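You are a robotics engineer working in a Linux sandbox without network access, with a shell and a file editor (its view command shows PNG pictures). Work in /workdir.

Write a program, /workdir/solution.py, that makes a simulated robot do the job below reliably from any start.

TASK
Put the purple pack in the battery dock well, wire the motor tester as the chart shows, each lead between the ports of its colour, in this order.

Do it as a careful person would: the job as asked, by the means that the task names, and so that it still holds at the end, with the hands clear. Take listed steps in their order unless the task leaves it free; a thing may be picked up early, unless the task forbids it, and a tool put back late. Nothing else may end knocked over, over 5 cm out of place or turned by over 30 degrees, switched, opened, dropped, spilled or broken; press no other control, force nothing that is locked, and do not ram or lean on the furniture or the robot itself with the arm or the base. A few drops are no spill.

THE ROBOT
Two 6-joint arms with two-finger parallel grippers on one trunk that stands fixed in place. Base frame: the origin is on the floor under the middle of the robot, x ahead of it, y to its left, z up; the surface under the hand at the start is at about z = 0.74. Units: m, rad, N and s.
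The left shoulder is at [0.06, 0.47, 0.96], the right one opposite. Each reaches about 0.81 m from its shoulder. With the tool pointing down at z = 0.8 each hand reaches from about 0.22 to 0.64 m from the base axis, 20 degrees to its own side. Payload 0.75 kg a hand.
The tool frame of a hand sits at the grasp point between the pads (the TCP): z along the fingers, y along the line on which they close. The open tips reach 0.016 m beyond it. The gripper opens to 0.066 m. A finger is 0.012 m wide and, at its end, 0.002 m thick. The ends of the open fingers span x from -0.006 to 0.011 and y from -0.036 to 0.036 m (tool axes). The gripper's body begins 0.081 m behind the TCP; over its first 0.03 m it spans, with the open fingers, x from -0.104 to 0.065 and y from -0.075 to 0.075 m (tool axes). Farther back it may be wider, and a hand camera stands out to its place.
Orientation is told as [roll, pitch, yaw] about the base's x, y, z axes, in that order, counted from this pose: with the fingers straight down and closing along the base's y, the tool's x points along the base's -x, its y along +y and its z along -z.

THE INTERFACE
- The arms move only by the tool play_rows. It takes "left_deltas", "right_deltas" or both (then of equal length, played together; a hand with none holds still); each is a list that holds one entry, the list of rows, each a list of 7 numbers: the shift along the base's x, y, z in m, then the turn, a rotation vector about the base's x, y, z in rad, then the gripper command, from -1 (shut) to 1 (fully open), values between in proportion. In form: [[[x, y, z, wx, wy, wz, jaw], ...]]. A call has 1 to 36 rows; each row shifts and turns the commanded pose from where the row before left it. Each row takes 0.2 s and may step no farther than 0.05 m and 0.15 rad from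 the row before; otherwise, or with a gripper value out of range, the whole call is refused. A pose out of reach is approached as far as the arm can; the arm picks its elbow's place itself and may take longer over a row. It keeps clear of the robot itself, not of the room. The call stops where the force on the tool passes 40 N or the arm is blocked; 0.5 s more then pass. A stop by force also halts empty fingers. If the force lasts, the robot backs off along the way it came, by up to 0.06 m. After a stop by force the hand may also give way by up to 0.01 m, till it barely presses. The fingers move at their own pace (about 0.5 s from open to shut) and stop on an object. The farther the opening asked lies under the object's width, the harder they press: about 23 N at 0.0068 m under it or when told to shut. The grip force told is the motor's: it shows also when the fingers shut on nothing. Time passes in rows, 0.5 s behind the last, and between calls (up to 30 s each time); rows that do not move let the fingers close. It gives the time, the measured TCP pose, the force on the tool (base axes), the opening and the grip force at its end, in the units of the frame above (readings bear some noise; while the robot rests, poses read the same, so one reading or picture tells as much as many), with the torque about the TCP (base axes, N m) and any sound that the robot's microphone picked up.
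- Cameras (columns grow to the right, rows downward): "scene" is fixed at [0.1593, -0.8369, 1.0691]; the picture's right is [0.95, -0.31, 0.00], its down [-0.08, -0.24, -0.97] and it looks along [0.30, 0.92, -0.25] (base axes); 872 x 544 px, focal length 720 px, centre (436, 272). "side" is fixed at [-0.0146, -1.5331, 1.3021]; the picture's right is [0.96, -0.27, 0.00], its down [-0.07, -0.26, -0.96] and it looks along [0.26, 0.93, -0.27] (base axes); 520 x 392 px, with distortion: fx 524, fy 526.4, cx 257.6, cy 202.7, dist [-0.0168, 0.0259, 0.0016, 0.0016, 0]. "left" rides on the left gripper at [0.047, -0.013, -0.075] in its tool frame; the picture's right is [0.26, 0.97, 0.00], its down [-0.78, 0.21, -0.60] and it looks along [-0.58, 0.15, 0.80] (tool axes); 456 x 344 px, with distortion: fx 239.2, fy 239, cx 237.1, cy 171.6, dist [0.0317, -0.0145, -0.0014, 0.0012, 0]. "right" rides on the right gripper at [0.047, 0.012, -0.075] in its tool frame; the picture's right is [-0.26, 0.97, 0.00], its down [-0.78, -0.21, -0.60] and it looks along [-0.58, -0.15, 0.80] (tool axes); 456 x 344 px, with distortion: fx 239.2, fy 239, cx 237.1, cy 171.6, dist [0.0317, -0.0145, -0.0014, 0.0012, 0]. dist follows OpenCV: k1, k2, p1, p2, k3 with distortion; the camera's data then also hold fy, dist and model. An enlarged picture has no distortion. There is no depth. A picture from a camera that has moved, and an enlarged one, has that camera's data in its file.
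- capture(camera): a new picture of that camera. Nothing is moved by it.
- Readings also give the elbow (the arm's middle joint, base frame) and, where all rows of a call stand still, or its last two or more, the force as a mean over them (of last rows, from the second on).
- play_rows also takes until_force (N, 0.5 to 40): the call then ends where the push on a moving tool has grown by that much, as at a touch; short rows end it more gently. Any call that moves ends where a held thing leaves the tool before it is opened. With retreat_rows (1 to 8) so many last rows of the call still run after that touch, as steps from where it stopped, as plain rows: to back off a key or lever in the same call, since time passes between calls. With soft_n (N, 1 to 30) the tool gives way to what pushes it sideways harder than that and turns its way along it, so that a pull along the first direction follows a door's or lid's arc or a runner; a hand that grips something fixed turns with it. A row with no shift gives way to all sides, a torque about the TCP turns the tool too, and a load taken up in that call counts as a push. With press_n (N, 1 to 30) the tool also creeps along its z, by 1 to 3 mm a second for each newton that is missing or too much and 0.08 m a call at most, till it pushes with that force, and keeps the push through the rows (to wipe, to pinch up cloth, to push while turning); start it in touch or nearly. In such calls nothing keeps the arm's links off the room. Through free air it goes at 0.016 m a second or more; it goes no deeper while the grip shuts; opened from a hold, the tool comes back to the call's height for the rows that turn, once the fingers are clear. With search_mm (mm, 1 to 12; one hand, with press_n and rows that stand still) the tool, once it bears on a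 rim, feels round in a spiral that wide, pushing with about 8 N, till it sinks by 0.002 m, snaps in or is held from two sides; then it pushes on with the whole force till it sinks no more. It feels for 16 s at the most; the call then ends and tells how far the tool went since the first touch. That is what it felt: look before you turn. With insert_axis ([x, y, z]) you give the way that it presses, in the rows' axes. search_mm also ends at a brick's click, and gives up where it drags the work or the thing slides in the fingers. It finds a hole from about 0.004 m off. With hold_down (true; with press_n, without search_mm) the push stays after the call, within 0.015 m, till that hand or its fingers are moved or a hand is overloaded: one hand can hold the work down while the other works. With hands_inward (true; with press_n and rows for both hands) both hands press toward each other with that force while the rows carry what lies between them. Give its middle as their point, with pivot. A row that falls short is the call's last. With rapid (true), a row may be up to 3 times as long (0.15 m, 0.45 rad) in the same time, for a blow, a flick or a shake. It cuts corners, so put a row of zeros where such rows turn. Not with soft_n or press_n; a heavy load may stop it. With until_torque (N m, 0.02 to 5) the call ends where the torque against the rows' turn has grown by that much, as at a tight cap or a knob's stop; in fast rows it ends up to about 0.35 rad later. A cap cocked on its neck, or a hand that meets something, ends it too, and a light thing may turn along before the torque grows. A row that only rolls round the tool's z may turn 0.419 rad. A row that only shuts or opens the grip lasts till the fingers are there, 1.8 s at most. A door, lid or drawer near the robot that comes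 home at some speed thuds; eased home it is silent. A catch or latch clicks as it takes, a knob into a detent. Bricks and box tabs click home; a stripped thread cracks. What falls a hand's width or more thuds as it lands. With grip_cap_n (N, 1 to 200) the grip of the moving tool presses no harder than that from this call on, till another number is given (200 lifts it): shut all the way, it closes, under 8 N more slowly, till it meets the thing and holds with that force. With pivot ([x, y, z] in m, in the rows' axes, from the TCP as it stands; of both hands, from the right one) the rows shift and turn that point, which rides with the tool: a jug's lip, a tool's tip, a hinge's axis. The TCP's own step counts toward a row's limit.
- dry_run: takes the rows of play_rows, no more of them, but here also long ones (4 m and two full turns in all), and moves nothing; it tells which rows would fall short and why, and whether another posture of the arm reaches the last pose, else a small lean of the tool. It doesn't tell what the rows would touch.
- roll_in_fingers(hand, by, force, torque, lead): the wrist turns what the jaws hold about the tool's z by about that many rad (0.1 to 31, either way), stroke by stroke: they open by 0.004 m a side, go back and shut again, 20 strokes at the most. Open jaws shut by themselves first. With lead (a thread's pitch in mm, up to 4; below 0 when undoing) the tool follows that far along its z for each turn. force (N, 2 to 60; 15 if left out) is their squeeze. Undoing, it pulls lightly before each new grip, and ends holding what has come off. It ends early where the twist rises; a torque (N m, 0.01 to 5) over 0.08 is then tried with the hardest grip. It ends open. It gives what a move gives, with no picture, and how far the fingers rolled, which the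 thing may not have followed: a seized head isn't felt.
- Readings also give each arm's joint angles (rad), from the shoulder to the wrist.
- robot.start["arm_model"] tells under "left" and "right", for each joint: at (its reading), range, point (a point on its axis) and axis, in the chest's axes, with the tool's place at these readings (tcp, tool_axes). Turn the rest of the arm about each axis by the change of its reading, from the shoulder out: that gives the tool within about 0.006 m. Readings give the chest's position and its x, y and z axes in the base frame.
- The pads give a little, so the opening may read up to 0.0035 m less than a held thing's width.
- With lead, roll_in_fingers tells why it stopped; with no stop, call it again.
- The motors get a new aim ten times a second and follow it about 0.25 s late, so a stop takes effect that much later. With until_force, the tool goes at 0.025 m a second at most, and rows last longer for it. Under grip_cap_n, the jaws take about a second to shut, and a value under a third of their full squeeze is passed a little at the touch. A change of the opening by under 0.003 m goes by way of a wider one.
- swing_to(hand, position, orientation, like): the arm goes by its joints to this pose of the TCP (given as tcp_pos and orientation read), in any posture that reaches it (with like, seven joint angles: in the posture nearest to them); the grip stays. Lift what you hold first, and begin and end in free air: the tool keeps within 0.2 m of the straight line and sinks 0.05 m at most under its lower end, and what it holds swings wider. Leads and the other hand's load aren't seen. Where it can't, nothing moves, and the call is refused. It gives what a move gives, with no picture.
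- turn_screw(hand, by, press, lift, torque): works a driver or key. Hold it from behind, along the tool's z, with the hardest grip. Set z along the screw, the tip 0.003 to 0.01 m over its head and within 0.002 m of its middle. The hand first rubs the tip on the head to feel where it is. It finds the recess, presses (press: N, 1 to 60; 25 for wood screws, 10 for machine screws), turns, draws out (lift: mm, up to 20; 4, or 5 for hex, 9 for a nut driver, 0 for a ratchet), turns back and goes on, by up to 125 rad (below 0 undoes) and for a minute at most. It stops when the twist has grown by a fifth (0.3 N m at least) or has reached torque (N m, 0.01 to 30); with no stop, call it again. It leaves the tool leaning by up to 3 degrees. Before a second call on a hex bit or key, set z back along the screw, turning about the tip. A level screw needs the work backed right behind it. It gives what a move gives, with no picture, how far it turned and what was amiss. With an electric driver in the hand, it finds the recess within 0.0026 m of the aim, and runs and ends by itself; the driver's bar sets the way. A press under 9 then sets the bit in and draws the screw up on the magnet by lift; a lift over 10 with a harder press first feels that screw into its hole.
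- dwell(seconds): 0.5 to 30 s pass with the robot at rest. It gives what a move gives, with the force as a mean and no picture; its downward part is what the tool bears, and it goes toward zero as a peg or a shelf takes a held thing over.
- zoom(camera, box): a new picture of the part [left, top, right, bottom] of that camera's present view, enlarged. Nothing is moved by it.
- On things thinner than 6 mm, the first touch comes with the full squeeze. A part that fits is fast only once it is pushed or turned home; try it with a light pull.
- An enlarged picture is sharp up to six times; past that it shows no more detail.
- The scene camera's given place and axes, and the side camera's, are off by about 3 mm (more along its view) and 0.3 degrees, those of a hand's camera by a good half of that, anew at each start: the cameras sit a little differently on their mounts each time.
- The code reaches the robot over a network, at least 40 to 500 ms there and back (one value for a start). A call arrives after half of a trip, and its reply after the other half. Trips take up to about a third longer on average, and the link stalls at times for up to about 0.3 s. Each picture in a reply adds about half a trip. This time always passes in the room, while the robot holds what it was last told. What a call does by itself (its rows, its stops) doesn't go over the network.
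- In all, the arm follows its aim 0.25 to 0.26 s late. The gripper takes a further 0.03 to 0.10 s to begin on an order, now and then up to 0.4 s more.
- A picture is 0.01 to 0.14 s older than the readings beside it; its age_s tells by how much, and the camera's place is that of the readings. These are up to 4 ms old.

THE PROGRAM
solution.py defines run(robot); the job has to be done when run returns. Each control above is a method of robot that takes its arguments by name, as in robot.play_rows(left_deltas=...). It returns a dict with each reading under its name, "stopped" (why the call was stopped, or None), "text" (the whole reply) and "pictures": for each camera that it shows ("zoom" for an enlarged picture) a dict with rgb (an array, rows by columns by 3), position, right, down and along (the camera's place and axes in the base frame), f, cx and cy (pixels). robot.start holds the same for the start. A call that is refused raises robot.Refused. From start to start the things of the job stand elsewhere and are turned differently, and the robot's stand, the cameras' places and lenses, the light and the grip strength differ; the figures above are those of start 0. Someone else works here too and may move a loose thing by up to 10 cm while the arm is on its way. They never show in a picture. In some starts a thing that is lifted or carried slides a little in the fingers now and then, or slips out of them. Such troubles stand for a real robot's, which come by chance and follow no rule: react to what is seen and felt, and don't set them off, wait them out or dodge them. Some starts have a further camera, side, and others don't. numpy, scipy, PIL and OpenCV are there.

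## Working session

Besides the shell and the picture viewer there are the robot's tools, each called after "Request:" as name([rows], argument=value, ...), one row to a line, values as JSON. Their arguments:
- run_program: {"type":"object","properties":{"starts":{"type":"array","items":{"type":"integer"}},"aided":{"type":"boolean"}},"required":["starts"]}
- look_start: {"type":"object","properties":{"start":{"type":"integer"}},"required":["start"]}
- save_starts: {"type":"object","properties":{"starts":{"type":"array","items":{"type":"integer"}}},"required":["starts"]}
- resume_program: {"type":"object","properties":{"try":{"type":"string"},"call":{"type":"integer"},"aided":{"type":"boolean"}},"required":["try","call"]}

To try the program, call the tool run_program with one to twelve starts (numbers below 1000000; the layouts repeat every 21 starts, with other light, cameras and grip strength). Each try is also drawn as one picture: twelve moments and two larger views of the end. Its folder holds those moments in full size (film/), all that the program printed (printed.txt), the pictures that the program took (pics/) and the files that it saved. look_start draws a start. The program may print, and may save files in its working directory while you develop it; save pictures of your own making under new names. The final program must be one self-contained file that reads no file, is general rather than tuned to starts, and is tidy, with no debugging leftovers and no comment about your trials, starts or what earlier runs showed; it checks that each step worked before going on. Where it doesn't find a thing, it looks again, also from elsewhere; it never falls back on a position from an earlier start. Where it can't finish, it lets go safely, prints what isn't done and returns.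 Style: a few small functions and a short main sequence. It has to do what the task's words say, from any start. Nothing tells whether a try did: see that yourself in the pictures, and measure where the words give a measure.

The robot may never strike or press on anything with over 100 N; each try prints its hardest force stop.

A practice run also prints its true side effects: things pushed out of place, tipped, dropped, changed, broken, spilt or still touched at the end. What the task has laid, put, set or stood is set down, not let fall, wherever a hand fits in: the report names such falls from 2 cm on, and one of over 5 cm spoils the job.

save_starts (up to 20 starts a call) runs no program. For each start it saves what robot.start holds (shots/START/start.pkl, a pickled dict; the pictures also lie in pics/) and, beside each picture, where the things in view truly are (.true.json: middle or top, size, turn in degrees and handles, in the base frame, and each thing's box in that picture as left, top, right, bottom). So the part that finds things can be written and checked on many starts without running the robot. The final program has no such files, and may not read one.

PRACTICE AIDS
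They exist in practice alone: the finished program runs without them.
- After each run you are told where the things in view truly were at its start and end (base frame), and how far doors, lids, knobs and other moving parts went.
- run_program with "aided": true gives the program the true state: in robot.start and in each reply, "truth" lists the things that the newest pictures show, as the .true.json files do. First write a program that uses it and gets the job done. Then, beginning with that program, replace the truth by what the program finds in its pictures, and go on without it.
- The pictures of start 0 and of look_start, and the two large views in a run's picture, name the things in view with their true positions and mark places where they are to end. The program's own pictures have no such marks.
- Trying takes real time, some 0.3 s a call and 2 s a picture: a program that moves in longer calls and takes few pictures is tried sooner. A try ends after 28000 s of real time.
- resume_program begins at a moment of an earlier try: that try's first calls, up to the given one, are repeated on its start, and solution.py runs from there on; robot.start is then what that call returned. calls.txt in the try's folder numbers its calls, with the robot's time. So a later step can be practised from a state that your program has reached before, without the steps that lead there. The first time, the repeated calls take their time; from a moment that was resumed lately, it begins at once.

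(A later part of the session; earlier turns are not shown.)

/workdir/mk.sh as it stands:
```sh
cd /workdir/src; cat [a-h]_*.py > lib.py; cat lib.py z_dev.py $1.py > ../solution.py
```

```bash
cd /workdir/runs; for d in 029*; do echo "-- $d"; grep "==\|SETBACK\|plan_pack\|  pack \|!" $d/log.txt | cut -c1-150 | awk '/DROP/{f=1} f' | head -75; done
```

```text
-- 029_start13
43 t=54 == DROP [3.6 -13.9 24.0] [ 0.  0. -1.] 0.45594834517635174
45 t=56   pack 74 [1.3 0.4 3.4] [ 0.4 -3.5  0. ] err [0.5 0.3 -0.1] yaw 0.0 tilt 0
47 t=58   pack 66 [0.6 0.4 3.0] [ 0.5 -1.7 -0. ] err [0.2 0.3 -0.5] yaw 0.0 tilt 0
54 t=66 == TRUE [('[-1.0 -5.0 22.0]', 0.0, 14)]
64 t=85   pack 35 [2.3 -5.2 3.9] [-5.  -2.   1.5] err [2.9 0.9 -5.7] yaw 0.0 tilt 14
64 t=85   pack 7 [21.3 11.7 -1.3] [ 4.6 -0.7 -9.1] err [22.0 15.7 -10.8] yaw 0.0 tilt 14
64 t=85   pack 38 [2.4 -6.0 4.0] [-6.9 -1.2  0.6] err [3.1 0.5 -5.6] yaw 0.0 tilt 14
64 t=85   pack 5 [-50.9 -44.7 1.3] [   0.     0.6 -118.6] err [-49.8 -39.8 -8.2] yaw 0.0 tilt 14
64 t=85   pack 47 [-1.0 -1.9 6.8] [-4.8  0.3  0.6] err [0.1 4.1 -2.7] yaw 0.0 tilt 14
66 t=88   pack 48 [1.2 -5.5 4.4] [-8.1 -1.6  0.1] err [1.9 1.2 -5.2] yaw 0.0 tilt 14
66 t=88 == PACK
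66 t=88  plan_pack 5.4 0/-8/0 [0.0 0.0 4.0]
68 t=96   pack 57 [-0.1 -6.5 6.8] [-8.3 -1.4  0.3] err [0.6 0.3 -2.8] yaw 0.0 tilt 14
70 t=97   pack 53 [-0.6 -6.7 7.8] [-9.3 -0.5  0.3] err [0.3 0.3 -1.9] yaw 0.0 tilt 14
79 t=106   pack 49 [-7.1 -3.3 15.9] [-1.8  0.2  0.2] err [-0.1 0.1 -1.6] yaw 0.0 tilt 4
92 t=118   pack 62 [0.6 -0.9 2.7] [ 0.1 -0.3 -0.3] err [0.6 0.1 -0.8] yaw 0.0 tilt 0
94 t=120   pack 53 [1.8 -0.6 3.7] [ 0.6 -2.7 -0.2] err [1.2 0.2 0.2] yaw 0.0 tilt 0
94 t=120 == DOCKED True
94 t=120 == DROP [-14.2 -20.6 24.0] [ 0.  0. 11.] 0.5231011658782327
96 t=122   pack 69 [1.2 -0.5 3.0] [ 0.5 -2.  -0.3] err [0.8 0.4 -0.5] yaw 0.0 tilt 0
98 t=124   pack 61 [0.9 -0.3 2.7] [ 0.4 -0.6 -0.4] err [0.8 0.6 -0.8] yaw 0.0 tilt 0
105 t=133 == TRUE [('[-12.0 -59.0 15.0]', 0.0, 6)]
115 t=149   pack 47 [-12.1 -57.4 1.7] [ 5.3  0.6 -0.4] err [0.1 0.4 -0.8] yaw 0.0 tilt 6
115 t=149   pack 34 [-9.3 -60.0 0.7] [ 4.9 -0.6 -0.3] err [2.6 -2.0 -1.9] yaw 0.0 tilt 6
115 t=149   pack 30 [-10.7 -57.7 1.1] [ 4.  -1.2 -0.1] err [1.0 0.4 -1.4] yaw 0.0 tilt 6
115 t=149   pack 42 [-11.2 -58.0 0.8] [ 4.6 -0.3 -0.9] err [0.8 -0.0 -1.7] yaw 0.0 tilt 6
115 t=149   pack 6 [36.0 -35.6 5.2] [-1.9 -0.1 95.7] err [47.8 23.7 2.7] yaw 0.0 tilt 6
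117 t=152   pack 66 [-12.1 -57.6 1.8] [ 4.4  1.1 -0.6] err [0.1 0.5 -0.8] yaw 0.0 tilt 6
117 t=152 == PACK
117 t=152  plan_pack 1.1 0/8/0 [0.0 0.0 4.0]
119 t=154   pack 65 [-11.7 -57.5 1.6] [ 5.   0.4 -0.5] err [0.4 0.4 -0.9] yaw 0.0 tilt 6
121 t=156   pack 62 [-11.7 -57.0 1.8] [ 5.7 -0.1 -0.5] err [0.3 0.8 -0.7] yaw 0.0 tilt 6
126 t=163   pack 50 [-0.3 0.3 23.3] [ 0.1 -0.4 -0.2] err [0.6 0.3 -1.2] yaw 0.0 tilt 0
139 t=174   pack 60 [0.6 0.2 3.0] [ 0.1 -0.8 -0.3] err [0.5 0.1 -0.5] yaw 0.0 tilt 0
141 t=176   pack 57 [0.8 0.1 3.8] [-0.4 -1.7 -0.6] err [0.4 0.2 0.3] yaw 0.0 tilt 0
141 t=176 == DOCKED True
141 t=176 == DROP [15.6 -33.6 24.0] [ 0.  0. 28.] 0.42468618113845213
143 t=179   pack 66 [0.9 0.3 2.6] [-0.2 -1.6 -0.3] err [0.5 0.3 -0.9] yaw 0.0 tilt 0
145 t=180   pack 58 [0.5 0.3 2.5] [-0.  -0.6 -0.3] err [0.3 0.3 -1.0] yaw 0.0 tilt 0
153 t=191 == TRUE [('[25.0 -58.0 19.0]', 9.0, 18)]
163 t=208   pack 22 [30.4 -62.4 -6.8] [14.1  2.3  6.9] err [6.0 -7.4 -13.7] yaw 9.0 tilt 18
163 t=208   pack 6 [-13.5 -16.9 1.8] [ -0.6  -0.9 -30. ] err [-38.7 41.3 -4.7] yaw 9.0 tilt 18
163 t=208   pack 5 [26.2 -42.2 4.4] [ 0.2 -1.8 19.4] err [0.8 15.7 -2.1] yaw 9.0 tilt 18
163 t=208   pack 37 [27.3 -58.2 0.2] [ 7.3 -1.   7.8] err [2.2 -1.8 -6.4] yaw 9.0 tilt 18
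165 t=210   pack 47 [26.6 -56.5 0.8] [11.5 -0.2  8.2] err [1.8 -1.0 -5.9] yaw 9.0 tilt 18
165 t=210 == PACK
165 t=210  plan_pack 0.3 0/0/0 [0.0 0.0 4.0]
167 t=213   pack 52 [25.9 -55.9 2.5] [11.9 -0.7  8.6] err [0.9 -0.5 -4.3] yaw 9.0 tilt 18
169 t=214   pack 48 [25.5 -55.5 3.9] [13.5 -0.1  8.6] err [0.7 -0.4 -3.0] yaw 9.0 tilt 18
174 t=221   pack 45 [-2.6 -1.9 22.5] [2.  0.6 0.2] err [0.5 -0.4 -2.0] yaw 0.0 tilt 4
187 t=233   pack 71 [1.0 -0.5 3.2] [ 0.5 -2.4  0.4] err [0.4 0.4 -0.3] yaw 0.0 tilt 0
189 t=235   pack 53 [0.7 -0.3 4.0] [ 0.2 -1.4  0.4] err [0.4 0.6 0.5] yaw 0.0 tilt 0
189 t=235 == DOCKED True
189 t=235 == DROP [20.0 -43.2 24.0] [0. 0. 7.] 0.4035660107152709
191 t=238   pack 67 [0.7 -0.3 2.5] [ 0.3 -1.1  0.3] err [0.5 0.7 -1.0] yaw 0.0 tilt 0
193 t=240   pack 56 [0.2 -0.3 2.6] [ 0.4 -0.4  0.3] err [0.1 0.6 -0.9] yaw 0.0 tilt 0
200 t=249 == TRUE [('[21.0 -59.0 15.0]', 5.0, 5)]
210 t=267   pack 39 [22.3 -57.2 1.7] [ 5.  -1.9  5.1] err [0.9 0.7 -0.8] yaw 5.0 tilt 5
210 t=267   pack 17 [24.8 -58.7 1.8] [ 2.2 -2.2 -4.8] err [3.3 -0.2 -0.8] yaw 5.0 tilt 5
210 t=267   pack 3 [16.6 -45.8 2.9] [  -0.5   16.1 -156.1] err [-3.9 10.7 0.2] yaw 5.0 tilt 5
210 t=267   pack 26 [22.8 -58.5 1.4] [ 3.6 -2.5  3.8] err [1.2 -0.3 -1.1] yaw 5.0 tilt 5
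210 t=267   pack 2 [23.9 -67.3 1.1] [-8.5 -1.9 30.9] err [2.1 -6.7 -1.5] yaw 5.0 tilt 5
212 t=270   pack 60 [21.1 -58.1 1.4] [3.1 0.7 4.4] err [0.3 0.2 -1.1] yaw 5.0 tilt 5
212 t=270 == PACK
212 t=270  plan_pack 1.8 0/8/0 [0.0 0.0 4.0]
214 t=272   pack 63 [21.1 -57.9 1.5] [3.7 0.  4.5] err [0.1 0.3 -1.0] yaw 5.0 tilt 5
216 t=274   pack 61 [21.3 -57.5 1.7] [ 4.8 -0.4  4.6] err [0.3 0.5 -0.8] yaw 5.0 tilt 5
222 t=282   pack 51 [-1.9 -3.8 19.7] [ 0.1 -0.3  0.2] err [0.0 0.1 -0.8] yaw 0.0 tilt 0
235 t=293   pack 57 [0.2 -0.3 2.9] [ 0.  -0.6  0.3] err [0.1 -0.3 -0.6] yaw 0.0 tilt 0
237 t=295   pack 55 [-0.0 -0.3 4.1] [-0.3 -0.9  0.1] err [-0.2 -0.2 0.6] yaw 0.0 tilt 0
237 t=295 == DOCKED True
-- 029_start14
53 t=77 == DROP [-22.7 -10.4 24.0] [ 0.  0. -0.] 1.2027528928557734
55 t=84   pack 77 [-1.1 -1.1 2.4] [-0.1 -0.2 -0. ] err [-0.1 -0.1 -1.1] yaw 0.0 tilt 0
57 t=86   pack 76 [-1.3 -1.2 2.6] [-0.1 -0.1 -0. ] err [-0.3 -0.2 -0.9] yaw 0.0 tilt 0
67 t=98 == TRUE [('[-23.0 -13.0 26.0]', 0.0, 0)]
77 t=122   pack 83 [-22.2 -12.2 11.7] [ 0.8 -0.4 -0.3] err [0.7 0.6 -1.8] yaw 0.0 tilt 0
77 t=122   pack 26 [19.7 -22.2 1.2] [ 2.4 -7.4  4.5] err [41.1 -9.8 -12.5] yaw 0.0 tilt 0
77 t=122   pack 87 [-21.6 -12.0 11.7] [ 0.8 -0.4 -0.3] err [1.3 0.9 -1.8] yaw 0.0 tilt 0
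77 t=122   pack 2 [-26.7 6.0 1.0] [-6.1 -3.3 32.8] err [-4.8 20.1 -12.6] yaw 0.0 tilt 0
77 t=122   pack 49 [-22.5 -9.0 8.3] [ 2.  -0.1  0.1] err [0.5 3.5 -5.3] yaw 0.0 tilt 0
79 t=125   pack 100 [-22.4 -11.4 11.6] [ 0.6 -0.4 -0.3] err [0.5 1.5 -1.9] yaw 0.0 tilt 0
79 t=125 == PACK
79 t=125  plan_pack 0.6 180/-24/0 [0.0 0.0 4.0]
81 t=133   pack 89 [-23.2 -12.4 12.3] [ 0.3  0.1 -0.3] err [-0.2 0.6 -1.2] yaw 0.0 tilt 0
83 t=135   pack 83 [-23.4 -12.4 12.4] [ 0.   0.3 -0.4] err [-0.3 0.6 -1.1] yaw 0.0 tilt 0
92 t=146   pack 68 [-1.8 -0.6 24.1] [-0.3 -0.6 -0.2] err [0.0 0.5 -1.4] yaw 0.0 tilt 1
105 t=160   pack 76 [-0.6 -0.9 2.4] [ 0.2 -0.5 -0.1] err [0.3 0.0 -1.1] yaw 0.0 tilt 0
107 t=166   pack 81 [-0.3 -1.1 2.9] [-0.   0.5 -0.1] err [0.8 -0.1 -0.6] yaw 0.0 tilt 0
107 t=166 == DOCKED True
107 t=166 == DROP [21.6 -19.6 24.0] [ 0.  0. -9.] 1.3838236884273243
109 t=173   pack 66 [-0.9 -0.9 2.6] [-0.   0.3  0. ] err [0.2 0.1 -0.9] yaw 0.0 tilt 0
111 t=175   pack 67 [-1.2 -1.0 2.8] [-0.1  0.8  0. ] err [0.0 0.1 -0.7] yaw 0.0 tilt 0
118 t=184 == TRUE [('[23.0 -23.0 26.0]', -10.0, 0)]
128 t=205   pack 55 [28.3 -22.8 7.1] [ 0.6 -3.3 -9.7] err [4.6 0.1 -6.4] yaw -10.0 tilt 0
128 t=205   pack 22 [64.0 -42.2 1.1] [ -7.   -5.7 -26. ] err [40.1 -17.4 -12.6] yaw -10.0 tilt 0
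128 t=205   pack 5 [-48.4 -30.2 3.6] [  -2.     6.2 -135. ] err [-70.7 -8.0 -9.9] yaw -10.0 tilt 0
128 t=205   pack 40 [31.6 -16.4 2.6] [  1.1  -2.7 -11.1] err [8.0 6.4 -10.9] yaw -10.0 tilt 0
128 t=205   pack 13 [47.5 -36.2 7.2] [-3.9  2.3 79. ] err [24.4 -12.3 -6.3] yaw -10.0 tilt 0
130 t=209   pack 74 [25.1 -22.2 10.8] [  0.2  -0.9 -10.1] err [1.9 0.8 -2.7] yaw -10.0 tilt 0
130 t=209 == PACK
130 t=209  plan_pack 0.9 180/-32/0 [0.0 0.0 4.0]
132 t=215   pack 75 [23.0 -22.6 12.1] [ 0.3 -0.7 -9.7] err [-0.1 0.4 -1.4] yaw -10.0 tilt 0
134 t=216   pack 72 [22.7 -22.7 12.6] [-0.1  0.1 -9.7] err [-0.3 0.4 -0.9] yaw -10.0 tilt 0
139 t=222   pack 58 [-7.5 0.1 16.8] [-0.4  2.   0.2] err [-0.0 0.2 -0.8] yaw 0.0 tilt 1
152 t=236   pack 65 [-1.1 -1.2 3.0] [-0.6  0.5 -0. ] err [-0.0 -0.0 -0.5] yaw 0.0 tilt 0
154 t=242   pack 80 [-0.6 -1.1 3.0] [0.1 0.5 0. ] err [0.5 -0.1 -0.5] yaw 0.0 tilt 0
154 t=242 == DOCKED True
154 t=242 == DROP [-6.8 -45.2 24.0] [ 0.  0. -0.] 1.1571628852658309
156 t=248   pack 76 [-1.0 -1.0 2.5] [ 0.1 -0.4 -0.1] err [-0.1 0.0 -1.0] yaw 0.0 tilt 0
158 t=250   pack 78 [-1.3 -1.1 2.6] [ 0.  -0.3 -0. ] err [-0.4 -0.1 -0.9] yaw 0.0 tilt 0
169 t=264 == TRUE [('[-8.0 -49.0 20.0]', 0.0, 20)]
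179 t=285   pack 25 [-3.1 -44.7 2.8] [ -0.3  -0.9 -13.3] err [4.7 4.4 -4.7] yaw 0.0 tilt 20
179 t=285   pack 21 [93.6 -44.6 -1.7] [-1.2 -0.  -9.1] err [101.6 4.6 -9.2] yaw 0.0 tilt 20
179 t=285   pack 32 [-1.7 -52.5 0.1] [  6.3   0.2 -14.1] err [6.2 -4.8 -7.5] yaw 0.0 tilt 20
179 t=285   pack 76 [-6.8 -47.1 4.2] [11.7 -0.7 -0.7] err [1.0 -0.6 -3.5] yaw 0.0 tilt 20
181 t=288   pack 69 [-5.2 -46.5 2.1] [14.5 -1.1 -0.5] err [2.6 -0.6 -5.8] yaw 0.0 tilt 20
181 t=288 == PACK
181 t=288  plan_pack 0.6 180/-24/0 [0.0 0.0 4.0]
183 t=295   pack 72 [-7.5 -45.9 5.1] [14.8 -0.4  0. ] err [0.4 -0.1 -2.8] yaw 0.0 tilt 20
185 t=296   pack 69 [-7.8 -45.5 6.3] [16.   0.1  0.2] err [0.2 0.1 -1.7] yaw 0.0 tilt 20
190 t=305   pack 60 [-4.1 -2.0 19.8] [ 0.5  0.6 -0. ] err [0.0 -0.1 -0.7] yaw 0.0 tilt 3
203 t=319   pack 77 [-0.3 -0.6 2.4] [ 0.3 -0.4 -0.2] err [0.6 0.3 -1.1] yaw 0.0 tilt 0
205 t=326   pack 80 [-0.1 -0.8 3.0] [ 0.1  0.5 -0.2] err [1.0 0.1 -0.5] yaw 0.0 tilt 0
205 t=326 == DOCKED True
205 t=326 == DROP [-17.9 -52.8 24.0] [  0.   0. -49.] 3.2333176276174926
207 t=329   pack 90 [-0.1 -0.9 2.7] [ 0.   0.4 -0.2] err [1.0 0.1 -0.8] yaw 0.0 tilt 0
209 t=331   pack 88 [0.0 -0.9 2.9] [ 0.   0.2 -0.1] err [1.1 0.1 -0.6] yaw 0.0 tilt 0
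220 t=348 == TRUE [('[-21.0 -54.0 22.0]', -39.0, 11)]
230 t=368   pack 68 [-17.6 -53.5 2.7] [  6.3  -0.7 -39.9] err [2.8 -0.7 -6.8] yaw -39.0 tilt 11
230 t=368   pack 21 [-38.6 4.1 5.3] [ -2.9   8.5 -94. ] err [-16.0 57.3 -4.3] yaw -39.0 tilt 11
230 t=368   pack 50 [-8.9 -56.1 -2.1] [  8.5   0.7 -39.9] err [11.7 -3.8 -11.7] yaw -39.0 tilt 11
230 t=368   pack 5 [-24.1 -74.2 0.4] [ 2.   3.  -0.4] err [-2.5 -20.7 -9.1] yaw -39.0 tilt 11
230 t=368   pack 68 [-20.8 -51.7 6.1] [  7.5   1.9 -39.3] err [0.0 0.7 -3.5] yaw -39.0 tilt 11
232 t=372   pack 87 [-20.3 -51.4 6.3] [  9.8   3.1 -38.9] err [0.7 0.4 -3.4] yaw -39.0 tilt 11
232 t=372 == PACK
232 t=372  plan_pack 0.8 180/-24/0 [0.0 0.0 4.0]
234 t=378   pack 103 [-21.4 -51.0 7.9] [ 10.2   3.4 -38.6] err [-0.4 0.7 -1.9] yaw -39.0 tilt 11
236 t=379   pack 88 [-21.6 -50.7 8.4] [ 10.7   3.9 -38.5] err [-0.6 0.8 -1.3] yaw -39.0 tilt 11
245 t=393   pack 66 [-2.7 -1.7 18.7] [-0.6  0.5  0. ] err [-0.6 0.5 -1.8] yaw 0.0 tilt 0
256 t=405   pack 67 [-3.6 -2.8 18.5] [-0.8  1.  -0.2] err [-0.4 0.4 -2.0] yaw 0.0 tilt 1
269 t=418   pack 77 [-1.0 -1.0 2.4] [ 0.2 -0.4 -0.1] err [-0.1 -0.1 -1.1] yaw 0.0 tilt 0
271 t=425   pack 80 [-0.8 -1.1 3.1] [-0.   0.5 -0.1] err [0.3 -0.1 -0.4] yaw 0.0 tilt 0
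271 t=425 == DOCKED True
-- 029_start16
39 t=53 == DROP [-6.9 -9.6 24.0] [ 0.  0. -4.] 0.6831588553770095
41 t=59   pack 66 [-1.4 -0.8 2.9] [ 0.5 -0.5 -0.2] err [-0.5 0.1 -0.6] yaw 0.0 tilt 0
43 t=61   pack 60 [-1.6 -0.8 2.7] [ 0.4 -0.2 -0.3] err [-0.7 0.2 -0.8] yaw 0.0 tilt 0
50 t=70 == TRUE [('[-9.0 -15.0 26.0]', -3.0, 0)]
60 t=93   pack 52 [-6.2 -15.2 10.6] [-0.7 -2.9 -2.3] err [2.1 -0.0 -2.9] yaw -3.0 tilt 0
60 t=93   pack 12 [-65.8 0.9 6.3] [-4.  -8.  -9.5] err [-58.4 16.9 -7.4] yaw -3.0 tilt 0
60 t=93   pack 65 [-7.0 -15.0 11.1] [-0.2 -1.7 -2.6] err [1.6 0.0 -2.4] yaw -3.0 tilt 0
60 t=93   pack 7 [-26.8 20.3 -8.6] [  10.4  -15.  -107.4] err [-21.0 36.4 -22.6] yaw -3.0 tilt 0
60 t=93   pack 47 [-7.2 -9.0 6.8] [ 3.9 -2.4 -3.7] err [1.2 5.2 -6.8] yaw -3.0 tilt 0
62 t=96   pack 64 [-8.0 -13.8 11.3] [ 0.7 -1.2 -2.9] err [0.7 1.0 -2.2] yaw -3.0 tilt 0
62 t=96 == PACK
62 t=96  plan_pack 0.3 180/0/0 [0.0 0.0 4.0]
64 t=102   pack 70 [-9.8 -13.9 12.4] [ 0.6 -0.1 -2.9] err [-0.8 1.0 -1.1] yaw -3.0 tilt 0
66 t=104   pack 62 [-10.0 -13.8 12.5] [ 0.5  0.2 -2.9] err [-1.0 1.1 -1.0] yaw -3.0 tilt 0
71 t=110   pack 54 [-2.4 0.2 22.1] [-0.6  1.3  0.2] err [-0.1 0.3 -1.4] yaw 0.0 tilt 1
84 t=122   pack 65 [-0.6 -0.9 2.4] [ 0.1 -0.2 -0.1] err [-0.6 0.1 -1.1] yaw 0.0 tilt 0
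86 t=129   pack 61 [0.4 -0.8 3.4] [ 0.4 -0.7  0. ] err [0.2 0.2 -0.1] yaw 0.0 tilt 0
86 t=129 == DOCKED True
86 t=129 == DROP [-5.5 -28.8 24.0] [ 0.  0. -2.] 0.6305984421153574
88 t=135   pack 69 [-0.5 -0.8 3.0] [ 0.1 -0.  -0.1] err [-0.5 0.2 -0.5] yaw 0.0 tilt 0
90 t=137   pack 62 [-0.4 -0.9 2.8] [ 0.  -0.2 -0.2] err [-0.5 0.1 -0.7] yaw 0.0 tilt 0
99 t=148 == TRUE [('[-9.0 -50.0 20.0]', 0.0, 20)]
109 t=170   pack 21 [-7.2 -48.3 3.8] [ 1.2 -1.  -6. ] err [1.6 1.5 -3.7] yaw 0.0 tilt 20
109 t=170   pack 6 [-57.6 -18.0 -2.8] [  5.3   4.1 -30.5] err [-48.0 30.7 -10.4] yaw 0.0 tilt 20
109 t=170   pack 16 [-52.5 -9.6 7.1] [ 4.2 -5.8 92.7] err [-43.7 39.0 -0.5] yaw 0.0 tilt 20
109 t=170   pack 35 [-3.2 -48.1 -0.2] [ 8.1 -4.6 -3.4] err [4.7 0.2 -7.9] yaw 0.0 tilt 20
109 t=170   pack 10 [34.6 -26.1 1.4] [ 2.2 -3.4 91.9] err [43.5 23.1 -6.1] yaw 0.0 tilt 20
111 t=173   pack 53 [-6.7 -48.0 1.4] [12.7 -1.2 -0.8] err [2.0 -0.7 -6.4] yaw 0.0 tilt 20
111 t=173 == PACK
111 t=173  plan_pack 0.3 0/8/0 [0.0 0.0 4.0]
113 t=176   pack 52 [-6.8 -47.2 3.0] [14.4 -1.3 -0.5] err [2.0 -0.3 -4.9] yaw 0.0 tilt 20
115 t=177   pack 58 [-7.5 -46.2 5.4] [17.1 -0.7 -0.4] err [1.3 0.2 -2.7] yaw 0.0 tilt 20
120 t=185   pack 62 [-1.8 -1.0 22.3] [ 1.3  1.1 -0.1] err [0.4 -0.2 -1.2] yaw 0.0 tilt 2
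133 t=199   pack 69 [-0.8 -1.2 2.8] [ 0.2 -0.3  0.1] err [0.1 -0.2 -0.7] yaw 0.0 tilt 0
135 t=201   pack 57 [-0.6 -0.9 2.5] [ 0.6 -0.3  0.1] err [0.3 -0.0 -1.0] yaw 0.0 tilt 0
135 t=201 == DOCKED True
135 t=201 == DROP [9.7 -40.6 24.0] [  0.   0. -30.] 0.9471628909816436
137 t=208   pack 70 [-1.4 -0.9 2.8] [ 0.4 -0.6 -0.1] err [-0.6 0.0 -0.8] yaw 0.0 tilt 0
139 t=210   pack 58 [-1.7 -0.9 2.7] [ 0.3 -0.2 -0.2] err [-0.8 0.1 -0.8] yaw 0.0 tilt 0
146 t=220 == TRUE [('[5.0 -51.0 22.0]', -24.0, 13)]
156 t=242   pack 23 [11.9 -54.3 -0.6] [  9.1  -0.7 -23.8] err [6.4 -5.1 -10.3] yaw -24.0 tilt 13
156 t=242   pack 14 [-30.4 8.2 -3.2] [-7.2  6.4 -6.3] err [-33.9 60.7 -12.9] yaw -24.0 tilt 13
156 t=242   pack 28 [13.2 -56.3 -1.1] [  5.7   1.6 -30.7] err [8.2 -6.6 -10.6] yaw -24.0 tilt 13
156 t=242   pack 58 [6.2 -49.5 4.6] [  7.9   1.9 -23.6] err [1.3 -0.3 -5.0] yaw -24.0 tilt 13
158 t=244   pack 58 [6.3 -49.1 5.7] [  9.5   2.3 -23.5] err [1.4 -0.2 -4.0] yaw -24.0 tilt 13
158 t=244 == PACK
158 t=244  plan_pack 0.4 180/0/0 [0.0 0.0 4.0]
160 t=250   pack 68 [4.6 -48.2 7.5] [ 10.3   3.  -22.9] err [-0.2 0.5 -2.2] yaw -24.0 tilt 13
162 t=252   pack 70 [4.9 -47.8 8.4] [ 11.7   2.6 -23.1] err [-0.1 0.6 -1.4] yaw -24.0 tilt 13
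167 t=261   pack 52 [0.4 -3.5 20.6] [0.1 0.9 0.1] err [-0.4 0.5 -0.9] yaw 0.0 tilt 1
180 t=274   pack 63 [-1.6 -1.0 2.7] [-0.1 -0.3 -0. ] err [-0.6 -0.0 -0.8] yaw 0.0 tilt 0
182 t=280   pack 54 [-0.8 -0.9 2.7] [ 0.6 -0.2  0.1] err [0.1 -0.0 -0.8] yaw 0.0 tilt 0
182 t=280 == DOCKED True
182 t=280 == DROP [19.7 -49.9 24.0] [ 0.  0. 31.] 0.9457109380163298
184 t=282   pack 66 [-0.7 -1.0 2.8] [ 0.5 -0.6  0.2] err [0.2 -0.1 -0.7] yaw 0.0 tilt 0
186 t=284   pack 67 [-0.8 -1.1 2.8] [ 0.1 -0.1  0. ] err [0.2 -0.1 -0.7] yaw 0.0 tilt 0
194 t=297 == TRUE [('[17.0 -53.0 22.0]', 27.0, 13)]
204 t=316   pack 30 [21.7 -53.5 2.4] [ 7.4 -3.9 24.3] err [4.2 -2.2 -7.3] yaw 27.0 tilt 13
204 t=316   pack 6 [-15.9 -22.8 -3.1] [   1.4   11.6 -151. ] err [-32.6 28.3 -12.8] yaw 27.0 tilt 13
204 t=316   pack 14 [12.4 -37.8 10.6] [ 9.  -5.1 27.7] err [-5.2 13.1 0.9] yaw 27.0 tilt 13
204 t=316   pack 26 [27.4 -47.4 -0.9] [ 9.1 -6.5 24.4] err [9.5 3.4 -10.6] yaw 27.0 tilt 13
204 t=316   pack 12 [27.1 -63.9 3.2] [ 7.1 -4.3 31.5] err [9.6 -12.7 -6.4] yaw 27.0 tilt 13
206 t=320   pack 62 [18.0 -50.4 7.2] [ 9.8 -2.9 26.4] err [0.9 0.4 -2.5] yaw 27.0 tilt 13
206 t=320 == PACK
206 t=320  plan_pack 0.4 0/8/0 [0.0 0.0 4.0]
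208 t=322   pack 68 [18.0 -49.9 7.7] [10.6 -3.3 26.4] err [0.8 0.7 -2.0] yaw 27.0 tilt 13
210 t=324   pack 72 [17.9 -49.2 8.3] [12.  -3.3 26.5] err [0.9 1.1 -1.5] yaw 27.0 tilt 13
215 t=333   pack 61 [-0.4 -1.2 22.4] [0.1 0.4 0.1] err [0.7 -0.2 -1.1] yaw 0.0 tilt 1
228 t=346   pack 70 [-0.9 -0.8 2.8] [-0.1 -0.2 -0.2] err [0.0 0.2 -0.7] yaw 0.0 tilt 0
230 t=349   pack 62 [-1.3 -0.6 3.8] [ 0.2  0.3 -0.2] err [-0.3 0.4 0.3] yaw 0.0 tilt 0
230 t=349 == DOCKED True
```

```bash
cd /workdir/src; sh /workdir/mk.sh x6; mkdir -p ../dev/old30; cp *.py ../dev/old30
```

```text
(no output)
```

Request:
run_program(starts=[55,56,57,58,59,60,61,62,53,49], aided=true)

```text
start 55: the program ran to its end; ended at 1385 s after 929 calls; force stops 1, the hardest at 40 N; side effects: none; picture: runs/030_start55/film.png
truly, at the start (base frame, m): purple pack middle [0.601, -0.231, 0.752], turned -53.0 degrees; battery dock well top [0.492, -0.152, 0.744], turned -90.0 degrees; blue lead middle [0.393, 0.185, 0.743]; blue plug middle [0.386, 0.301, 0.746], turned 2.0 degrees; blue plug middle [0.393, 0.068, 0.746], turned -178.0 degrees; yellow lead middle [0.388, -0.139, 0.743]; yellow plug middle [0.399, -0.023, 0.746], turned -7.0 degrees; yellow plug middle [0.372, -0.254, 0.746], turned 173.0 degrees; orange lead middle [0.357, 0.248, 0.743]; orange plug middle [0.372, 0.364, 0.746], turned -9.0 degrees; orange plug middle [0.337, 0.134, 0.746], turned 171.0 degrees; white lead middle [0.415, -0.228, 0.743]; white plug middle [0.408, -0.114, 0.744], turned 2.0 degrees; white plug middle [0.416, -0.342, 0.744], turned -178.0 degrees; red lead middle [0.269, 0.212, 0.743]; red plug middle [0.256, 0.326, 0.746], turned 5.0 degrees
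truly, at the end (base frame, m): purple pack middle [0.491, -0.153, 0.756], turned -90.0 degrees; battery dock well top [0.492, -0.152, 0.744], turned -90.0 degrees; blue lead middle [0.444, 0.114, 0.808]; blue plug middle [0.444, 0.13, 0.784], turned 90.0 degrees; blue plug middle [0.444, 0.06, 0.784], turned -43.0 degrees; yellow lead middle [0.495, 0.089, 0.835]; yellow plug middle [0.476, 0.06, 0.784], turned -125.0 degrees; yellow plug middle [0.476, 0.13, 0.784], turned 137.0 degrees; orange lead middle [0.509, 0.115, 0.826]; orange plug middle [0.508, 0.13, 0.784], turned 3.0 degrees; orange plug middle [0.508, 0.06, 0.784], turned -51.0 degrees; white lead middle [0.536, 0.076, 0.821]; white plug middle [0.54, 0.06, 0.786], turned 88.0 degrees; white plug middle [0.541, 0.131, 0.787], turned 91.0 degrees; red lead middle [0.516, -0.092, 0.812]; red plug middle [0.525, -0.153, 0.781], turned -3.0 degrees
Setback in wire_next: stopped in row 4 (left hand): the force on the tool passed its limit at 40 N (the readings are from after the stop); the commanded pose is now the measured one
Setback in wire_next: the plug cannot be made out in the fingers
Setback in wire_next: something keeps the fingers from the plug
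Setback in wire_next: something keeps the fingers from the plug
Setback in wire_next: something keeps the fingers from the plug
Setback in wire_next: something keeps the fingers from the plug
Setback in wire_next: something keeps the fingers from the plug
Setback in wire_next: something keeps the fingers from the plug
Setback in wire_next: the plug is not where it was

start 56: the program ran to its end; ended at 1141 s after 764 calls; force stops 0; side effects: none; picture: runs/030_start56/film.png
truly, at the start (base frame, m): purple pack middle [0.506, -0.15, 0.752], turned 12.0 degrees; battery dock well top [0.492, -0.002, 0.744], turned -90.0 degrees; blue lead middle [0.382, 0.336, 0.744]; blue plug middle [0.373, 0.452, 0.746], turned 3.0 degrees; blue plug middle [0.383, 0.219, 0.746], turned -178.0 degrees; yellow lead middle [0.379, 0.033, 0.743]; yellow plug middle [0.382, 0.149, 0.746], turned -3.0 degrees; yellow plug middle [0.37, -0.083, 0.746], turned 177.0 degrees; orange lead middle [0.307, 0.33, 0.743]; orange plug middle [0.308, 0.447, 0.746], turned -2.0 degrees; orange plug middle [0.299, 0.214, 0.746], turned 178.0 degrees; white lead middle [0.337, 0.1, 0.743]; white plug middle [0.34, 0.214, 0.744], turned -3.0 degrees; white plug middle [0.327, -0.014, 0.744], turned 177.0 degrees; red lead middle [0.384, 0.414, 0.743]; red plug middle [0.415, 0.524, 0.746], turned -18.0 degrees
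truly, at the end (base frame, m): purple pack middle [0.491, -0.001, 0.756], turned -90.0 degrees; battery dock well top [0.492, -0.002, 0.744], turned -90.0 degrees; blue lead middle [0.444, 0.261, 0.805]; blue plug middle [0.444, 0.21, 0.784], turned 52.0 degrees; blue plug middle [0.444, 0.28, 0.784], turned 121.0 degrees; yellow lead middle [0.476, 0.261, 0.808]; yellow plug middle [0.476, 0.28, 0.784], turned 110.0 degrees; yellow plug middle [0.476, 0.21, 0.784], turned 2.0 degrees; orange lead middle [0.507, 0.263, 0.816]; orange plug middle [0.508, 0.28, 0.784], turned 101.0 degrees; orange plug middle [0.508, 0.21, 0.784], turned 2.0 degrees; white lead middle [0.532, 0.228, 0.811]; white plug middle [0.54, 0.21, 0.786], turned 89.0 degrees; white plug middle [0.54, 0.28, 0.787], turned 88.0 degrees; red lead middle [0.515, 0.061, 0.814]; red plug middle [0.526, 0.0, 0.781], turned 33.0 degrees
Setback in wire_next: no pose to plug in from
Setback in wire_next: no pose to grasp from
Setback in wire_next: the plug's outline is unclear

start 57: the program ran to its end; ended at 1149 s after 768 calls; force stops 0; side effects: none; picture: runs/030_start57/film.png
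truly, at the start (base frame, m): purple pack middle [0.505, -0.258, 0.752], turned -62.0 degrees; battery dock well top [0.492, -0.152, 0.744], turned -90.0 degrees; blue lead middle [0.36, 0.161, 0.745]; blue plug middle [0.355, 0.277, 0.746], turned -1.0 degrees; blue plug middle [0.358, 0.044, 0.746], turned -179.0 degrees; yellow lead middle [0.374, -0.157, 0.743]; yellow plug middle [0.383, -0.041, 0.746], turned -6.0 degrees; yellow plug middle [0.358, -0.273, 0.746], turned 174.0 degrees; orange lead middle [0.361, 0.246, 0.743]; orange plug middle [0.37, 0.363, 0.746], turned -5.0 degrees; orange plug middle [0.347, 0.131, 0.746], turned 176.0 degrees; white lead middle [0.29, -0.158, 0.743]; white plug middle [0.296, -0.045, 0.744], turned -5.0 degrees; white plug middle [0.277, -0.272, 0.744], turned 175.0 degrees; red lead middle [0.234, 0.051, 0.743]; red plug middle [0.235, 0.165, 0.746], turned -2.0 degrees
truly, at the end (base frame, m): purple pack middle [0.49, -0.153, 0.756], turned -90.0 degrees; battery dock well top [0.492, -0.152, 0.744], turned -90.0 degrees; blue lead middle [0.443, 0.112, 0.806]; blue plug middle [0.444, 0.06, 0.784], turned 92.0 degrees; blue plug middle [0.444, 0.13, 0.784], turned 46.0 degrees; yellow lead middle [0.477, 0.11, 0.811]; yellow plug middle [0.476, 0.13, 0.784], turned 92.0 degrees; yellow plug middle [0.476, 0.06, 0.784], turned -132.0 degrees; orange lead middle [0.502, 0.117, 0.817]; orange plug middle [0.508, 0.06, 0.784], turned 91.0 degrees; orange plug middle [0.508, 0.13, 0.785], turned 103.0 degrees; white lead middle [0.537, 0.076, 0.821]; white plug middle [0.54, 0.06, 0.787], turned 91.0 degrees; white plug middle [0.54, 0.131, 0.787], turned 91.0 degrees; red lead middle [0.518, -0.092, 0.813];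 red plug middle [0.526, -0.153, 0.782], turned 0.0 degrees
Setback in wire_next: the plug cannot be made out in the fingers
Setback in wire_next: something keeps the fingers from the plug
Setback in wire_next: something keeps the fingers from the plug

start 58: the program ran to its end; ended at 1194 s after 806 calls; force stops 0; side effects: none; picture: runs/030_start58/film.png
truly, at the start (base frame, m): purple pack middle [0.55, -0.266, 0.752], turned -77.0 degrees; battery dock well top [0.542, -0.152, 0.744], turned -90.0 degrees; blue lead middle [0.428, 0.223, 0.743]; blue plug middle [0.434, 0.339, 0.746], turned -4.0 degrees; blue plug middle [0.417, 0.107, 0.746], turned 176.0 degrees; yellow lead middle [0.448, -0.19, 0.743]; yellow plug middle [0.461, -0.074, 0.746], turned -8.0 degrees; yellow plug middle [0.429, -0.305, 0.746], turned 172.0 degrees; orange lead middle [0.365, 0.235, 0.743]; orange plug middle [0.381, 0.35, 0.746], turned -9.0 degrees; orange plug middle [0.343, 0.12, 0.746], turned 171.0 degrees; white lead middle [0.386, -0.148, 0.743]; white plug middle [0.372, -0.035, 0.744], turned 6.0 degrees; white plug middle [0.394, -0.262, 0.744], turned -174.0 degrees; red lead middle [0.329, 0.151, 0.743]; red plug middle [0.332, 0.265, 0.746], turned -3.0 degrees
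truly, at the end (base frame, m): purple pack middle [0.541, -0.153, 0.756], turned -90.0 degrees; battery dock well top [0.542, -0.152, 0.744], turned -90.0 degrees; blue lead middle [0.498, 0.116, 0.815]; blue plug middle [0.494, 0.13, 0.784], turned 92.0 degrees; blue plug middle [0.494, 0.06, 0.784], turned 1.0 degrees; yellow lead middle [0.528, 0.113, 0.812]; yellow plug middle [0.526, 0.06, 0.784], turned -42.0 degrees; yellow plug middle [0.526, 0.13, 0.784], turned 137.0 degrees; orange lead middle [0.559, 0.113, 0.816]; orange plug middle [0.558, 0.13, 0.784], turned 91.0 degrees; orange plug middle [0.558, 0.06, 0.784], turned 4.0 degrees; white lead middle [0.581, 0.076, 0.822]; white plug middle [0.59, 0.06, 0.787], turned 90.0 degrees; white plug middle [0.59, 0.131, 0.787], turned 92.0 degrees; red lead middle [0.582, -0.095, 0.813]; red plug middle [0.576, -0.153, 0.781], turned -46.0 degrees
Setback in wire_next: no pose to grasp from
Setback in wire_next: no pose to grasp from
Setback in wire_next: no pose to grasp from

start 59: the program ran to its end; ended at 1200 s after 619 calls; force stops 1, the hardest at 40 N; side effects: none; picture: runs/030_start59/film.png
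truly, at the start (base frame, m): purple pack middle [0.456, -0.315, 0.752], turned -90.0 degrees; battery dock well top [0.492, -0.202, 0.744], turned -90.0 degrees; blue lead middle [0.372, 0.173, 0.743]; blue plug middle [0.371, 0.289, 0.746], turned -1.0 degrees; blue plug middle [0.366, 0.056, 0.746], turned 179.0 degrees; yellow lead middle [0.392, -0.257, 0.743]; yellow plug middle [0.396, -0.14, 0.746], turned -4.0 degrees; yellow plug middle [0.382, -0.373, 0.746], turned 176.0 degrees; orange lead middle [0.382, 0.012, 0.743]; orange plug middle [0.406, 0.126, 0.746], turned -14.0 degrees; orange plug middle [0.351, -0.1, 0.746], turned 166.0 degrees; white lead middle [0.307, -0.209, 0.743]; white plug middle [0.31, -0.095, 0.744], turned -3.0 degrees; white plug middle [0.297, -0.323, 0.744], turned 177.0 degrees; red lead middle [0.229, 0.036, 0.743]; red plug middle [0.227, 0.15, 0.746], turned -1.0 degrees
truly, at the end (base frame, m): purple pack middle [0.492, -0.202, 0.756], turned -90.0 degrees; battery dock well top [0.492, -0.202, 0.744], turned -90.0 degrees; blue lead middle [0.372, 0.173, 0.743]; blue plug middle [0.371, 0.289, 0.746], turned -1.0 degrees; blue plug middle [0.366, 0.056, 0.746], turned 179.0 degrees; yellow lead middle [0.392, -0.257, 0.743]; yellow plug middle [0.396, -0.14, 0.746], turned -4.0 degrees; yellow plug middle [0.382, -0.373, 0.746], turned 176.0 degrees; orange lead middle [0.516, 0.11, 0.794]; orange plug middle [0.439, 0.132, 0.751], turned -27.0 degrees; orange plug middle [0.508, 0.081, 0.789], turned 112.0 degrees; white lead middle [0.527, 0.027, 0.823]; white plug middle [0.54, 0.01, 0.786], turned 89.0 degrees; white plug middle [0.539, 0.08, 0.786], turned 90.0 degrees; red lead middle [0.229, 0.036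, 0.743]; red plug middle [0.227, 0.15, 0.746], turned -1.0 degrees
Setback in wire_next: no pose to grasp from
Setback in wire_next: the plug's outline is unclear
Setback in wire_next: the plug is not where it was
Setback in wire_next: the plug's outline is unclear
Setback in wire_next: no pose to grasp from
Setback in wire_next: the plug is not where it was
Setback in wire_next: the plug is not where it was
Setback in wire_next: stopped in row 4 (left hand): the force on the tool passed its limit at 40 N (the readings are from after the stop); the commanded pose is now the measured one
Setback in wire_next: the fingers have not shut on the plug alone
Setback in wire_next: the plug is not where it was
Setback in wire_next: no pose to grasp from
Setback in wire_next: the plug's outline is unclear
Setback in wire_next: the plug is not where it was
Setback in wire_next: the plug's outline is unclear
Not done: the orange lead is not in the motor.
Not done: the orange lead is not in the tester.
Not done: the yellow lead is not in the motor.
Not done: the yellow lead is not in the tester.
Not done: the blue lead is not in the motor.
Not done: the blue lead is not in the tester.
Not done: the red lead is not in the tester.
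Not done: the red lead is not in the pack.
Not done: the black lead is not in the tester.
Not done: the black lead is not in the pack.

start 60: the program ran to its end; ended at 1271 s after 800 calls; force stops 0; side effects: none; picture: runs/030_start60/film.png
truly, at the start (base frame, m): purple pack middle [0.517, -0.215, 0.752], turned 137.0 degrees; battery dock well top [0.492, -0.052, 0.744], turned -90.0 degrees; blue lead middle [0.4, 0.301, 0.743]; blue plug middle [0.422, 0.416, 0.746], turned -12.0 degrees; blue plug middle [0.372, 0.188, 0.746], turned 168.0 degrees; yellow lead middle [0.405, -0.009, 0.743]; yellow plug middle [0.396, 0.108, 0.746], turned 3.0 degrees; yellow plug middle [0.408, -0.125, 0.746], turned -179.0 degrees; orange lead middle [0.336, 0.347, 0.743]; orange plug middle [0.332, 0.463, 0.746], turned 1.0 degrees; orange plug middle [0.334, 0.23, 0.746], turned -179.0 degrees; white lead middle [0.334, 0.006, 0.743]; white plug middle [0.328, 0.12, 0.744], turned 2.0 degrees; white plug middle [0.334, -0.108, 0.744], turned -178.0 degrees; red lead middle [0.265, 0.282, 0.743]; red plug middle [0.284, 0.395, 0.746], turned -11.0 degrees
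truly, at the end (base frame, m): purple pack middle [0.491, -0.052, 0.756], turned -90.0 degrees; battery dock well top [0.492, -0.052, 0.744], turned -90.0 degrees; blue lead middle [0.445, 0.212, 0.808]; blue plug middle [0.444, 0.23, 0.784], turned 101.0 degrees; blue plug middle [0.444, 0.16, 0.784], turned -44.0 degrees; yellow lead middle [0.502, 0.202, 0.825]; yellow plug middle [0.476, 0.23, 0.784], turned 92.0 degrees; yellow plug middle [0.476, 0.16, 0.784], turned -180.0 degrees; orange lead middle [0.509, 0.212, 0.814]; orange plug middle [0.508, 0.16, 0.784], turned 3.0 degrees; orange plug middle [0.508, 0.23, 0.784], turned 92.0 degrees; white lead middle [0.539, 0.175, 0.821]; white plug middle [0.54, 0.16, 0.786], turned 91.0 degrees; white plug middle [0.541, 0.231, 0.787], turned 90.0 degrees; red lead middle [0.519, 0.009, 0.813]; red plug middle [0.51, 0.039, 0.786], turned -137.0 degrees

start 61: the program ran to its end; ended at 1052 s after 655 calls; force stops 0; side effects: none; picture: runs/030_start61/film.png
truly, at the start (base frame, m): purple pack middle [0.608, -0.198, 0.752], turned -100.0 degrees; battery dock well top [0.542, -0.102, 0.744], turned -90.0 degrees; blue lead middle [0.431, 0.144, 0.743]; blue plug middle [0.403, 0.257, 0.746], turned 12.0 degrees; blue plug middle [0.453, 0.029, 0.746], turned -168.0 degrees; yellow lead middle [0.414, -0.064, 0.743]; yellow plug middle [0.406, 0.052, 0.746], turned 2.0 degrees; yellow plug middle [0.415, -0.18, 0.746], turned -178.0 degrees; orange lead middle [0.349, 0.207, 0.743]; orange plug middle [0.349, 0.324, 0.746], turned -2.0 degrees; orange plug middle [0.343, 0.091, 0.746], turned 178.0 degrees; white lead middle [0.339, -0.088, 0.743]; white plug middle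 [0.335, 0.026, 0.744], turned 0.0 degrees; white plug middle [0.338, -0.202, 0.744], turned -179.0 degrees; red lead middle [0.306, 0.212, 0.743]; red plug middle [0.303, 0.326, 0.746], turned 0.0 degrees
truly, at the end (base frame, m): purple pack middle [0.541, -0.103, 0.756], turned -90.0 degrees; battery dock well top [0.542, -0.102, 0.744], turned -90.0 degrees; blue lead middle [0.495, 0.164, 0.809]; blue plug middle [0.494, 0.18, 0.784], turned 92.0 degrees; blue plug middle [0.494, 0.11, 0.784], turned 0.0 degrees; yellow lead middle [0.526, 0.16, 0.807]; yellow plug middle [0.526, 0.18, 0.784], turned 92.0 degrees; yellow plug middle [0.526, 0.11, 0.784], turned -89.0 degrees; orange lead middle [0.559, 0.163, 0.817]; orange plug middle [0.558, 0.18, 0.785], turned 91.0 degrees; orange plug middle [0.558, 0.11, 0.784], turned 3.0 degrees; white lead middle [0.597, 0.145, 0.811]; white plug middle [0.59, 0.11, 0.787], turned 90.0 degrees; white plug middle [0.59, 0.181, 0.786], turned 92.0 degrees; red lead middle [0.583, -0.046, 0.815]; red plug middle [0.576, -0.104, 0.782], turned -45.0 degrees

start 62: the program ran to its end; ended at 1252 s after 824 calls; force stops 0; side effects: none; picture: runs/030_start62/film.png
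truly, at the start (base frame, m): purple pack middle [0.542, -0.21, 0.752], turned 136.0 degrees; battery dock well top [0.492, -0.102, 0.744], turned -90.0 degrees; blue lead middle [0.401, 0.257, 0.743]; blue plug middle [0.427, 0.371, 0.746], turned -14.0 degrees; blue plug middle [0.369, 0.145, 0.746], turned 166.0 degrees; yellow lead middle [0.406, -0.073, 0.744]; yellow plug middle [0.357, 0.033, 0.746], turned 22.0 degrees; yellow plug middle [0.451, -0.181, 0.746], turned -154.0 degrees; orange lead middle [0.405, 0.169, 0.743]; orange plug middle [0.4, 0.286, 0.746], turned 1.0 degrees; orange plug middle [0.404, 0.053, 0.746], turned -179.0 degrees; white lead middle [0.347, -0.179, 0.743]; white plug middle [0.328, -0.067, 0.744], turned 8.0 degrees; white plug middle [0.36, -0.293, 0.744], turned -172.0 degrees; red lead middle [0.281, 0.305, 0.743]; red plug middle [0.264, 0.418, 0.746], turned 8.0 degrees
truly, at the end (base frame, m): purple pack middle [0.491, -0.103, 0.756], turned -90.0 degrees; battery dock well top [0.492, -0.102, 0.744], turned -90.0 degrees; blue lead middle [0.444, 0.161, 0.805]; blue plug middle [0.444, 0.11, 0.784], turned 47.0 degrees; blue plug middle [0.444, 0.18, 0.785], turned 91.0 degrees; yellow lead middle [0.502, 0.15, 0.826]; yellow plug middle [0.476, 0.18, 0.784], turned 90.0 degrees; yellow plug middle [0.476, 0.11, 0.784], turned -179.0 degrees; orange lead middle [0.512, 0.162, 0.815]; orange plug middle [0.508, 0.18, 0.787], turned 139.0 degrees; orange plug middle [0.508, 0.11, 0.785], turned -179.0 degrees; white lead middle [0.538, 0.126, 0.822]; white plug middle [0.54, 0.11, 0.787], turned 91.0 degrees; white plug middle [0.54, 0.181, 0.786], turned 91.0 degrees; red lead middle [0.513, -0.041, 0.808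]; red plug middle [0.525, -0.104, 0.781], turned 57.0 degrees
Setback in dock_pack: the pack does not come to lie in the dock

start 53: the program ran to its end; ended at 1262 s after 785 calls; force stops 0; side effects: none; picture: runs/030_start53/film.png
truly, at the start (base frame, m): purple pack middle [0.607, -0.259, 0.752], turned 105.0 degrees; battery dock well top [0.492, -0.152, 0.744], turned -90.0 degrees; blue lead middle [0.383, 0.211, 0.743]; blue plug middle [0.364, 0.326, 0.746], turned 8.0 degrees; blue plug middle [0.396, 0.095, 0.746], turned -172.0 degrees; yellow lead middle [0.364, -0.169, 0.743]; yellow plug middle [0.351, -0.053, 0.746], turned 5.0 degrees; yellow plug middle [0.37, -0.285, 0.746], turned -175.0 degrees; orange lead middle [0.328, 0.236, 0.743]; orange plug middle [0.318, 0.352, 0.746], turned 4.0 degrees; orange plug middle [0.333, 0.12, 0.746], turned -176.0 degrees; white lead middle [0.271, -0.157, 0.743]; white plug middle [0.291, -0.045, 0.744], turned -12.0 degrees; white plug middle [0.246, -0.269, 0.744], turned 168.0 degrees; red lead middle [0.255, 0.238, 0.743]; red plug middle [0.276, 0.35, 0.746], turned -12.0 degrees
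truly, at the end (base frame, m): purple pack middle [0.49, -0.153, 0.756], turned -90.0 degrees; battery dock well top [0.492, -0.152, 0.744], turned -90.0 degrees; blue lead middle [0.446, 0.114, 0.809]; blue plug middle [0.444, 0.13, 0.784], turned 92.0 degrees; blue plug middle [0.444, 0.06, 0.784], turned 2.0 degrees; yellow lead middle [0.477, 0.111, 0.809]; yellow plug middle [0.476, 0.13, 0.784], turned 92.0 degrees; yellow plug middle [0.476, 0.06, 0.784], turned -43.0 degrees; orange lead middle [0.508, 0.113, 0.813]; orange plug middle [0.508, 0.06, 0.784], turned 4.0 degrees; orange plug middle [0.508, 0.13, 0.784], turned 92.0 degrees; white lead middle [0.535, 0.076, 0.816]; white plug middle [0.541, 0.06, 0.787], turned 90.0 degrees; white plug middle [0.541, 0.131, 0.787], turned 91.0 degrees; red lead middle [0.515, -0.091, 0.813]; red plug middle [0.51, -0.06, 0.786], turned -138.0 degrees
Setback in wire_next: the plug cannot be made out in the fingers
Setback in wire_next: no pose to plug in from
Setback in wire_next: no pose to grasp from
Setback in wire_next: no pose to grasp from

start 49: the program ran to its end; ended at 1773 s after 1071 calls; force stops 0; side effects: none; picture: runs/030_start49/film.png
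truly, at the start (base frame, m): purple pack middle [0.572, -0.163, 0.752], turned 50.0 degrees; battery dock well top [0.542, -0.052, 0.744], turned -90.0 degrees; blue lead middle [0.459, 0.317, 0.743]; blue plug middle [0.459, 0.433, 0.746], turned -2.0 degrees; blue plug middle [0.453, 0.2, 0.746], turned 178.0 degrees; yellow lead middle [0.462, -0.087, 0.743]; yellow plug middle [0.438, 0.028, 0.746], turned 9.0 degrees; yellow plug middle [0.481, -0.202, 0.746], turned -169.0 degrees; orange lead middle [0.379, 0.266, 0.745]; orange plug middle [0.348, 0.378, 0.746], turned 18.0 degrees; orange plug middle [0.385, 0.151, 0.746], turned 178.0 degrees; white lead middle [0.42, -0.013, 0.743]; white plug middle [0.437, 0.1, 0.744], turned -11.0 degrees; white plug middle [0.397, -0.125, 0.744], turned 170.0 degrees; red lead middle [0.378, 0.275, 0.743]; red plug middle [0.405, 0.385, 0.746], turned -7.0 degrees
truly, at the end (base frame, m): purple pack middle [0.541, -0.053, 0.756], turned -90.0 degrees; battery dock well top [0.542, -0.052, 0.744], turned -90.0 degrees; blue lead middle [0.494, 0.211, 0.805]; blue plug middle [0.494, 0.23, 0.784], turned 101.0 degrees; blue plug middle [0.494, 0.16, 0.784], turned -45.0 degrees; yellow lead middle [0.53, 0.207, 0.814]; yellow plug middle [0.526, 0.23, 0.785], turned -168.0 degrees; yellow plug middle [0.526, 0.16, 0.784], turned -135.0 degrees; orange lead middle [0.56, 0.213, 0.816]; orange plug middle [0.558, 0.16, 0.784], turned 2.0 degrees; orange plug middle [0.558, 0.23, 0.783], turned 94.0 degrees; white lead middle [0.588, 0.176, 0.821]; white plug middle [0.59, 0.16, 0.787], turned 91.0 degrees; white plug middle [0.59, 0.231, 0.786], turned 91.0 degrees; red lead middle [0.562, 0.007, 0.808]; red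 plug middle [0.576, -0.054, 0.781], turned 89.0 degrees
Setback in wire_next: no plug within reach
Setback in wire_next: no plug in sight
Setback in wire_next: the plug's outline is unclear
Setback in wire_next: no pose to grasp from
Setback in wire_next: the plug is not where it was
Setback in wire_next: the fingers have not shut on the plug alone
```

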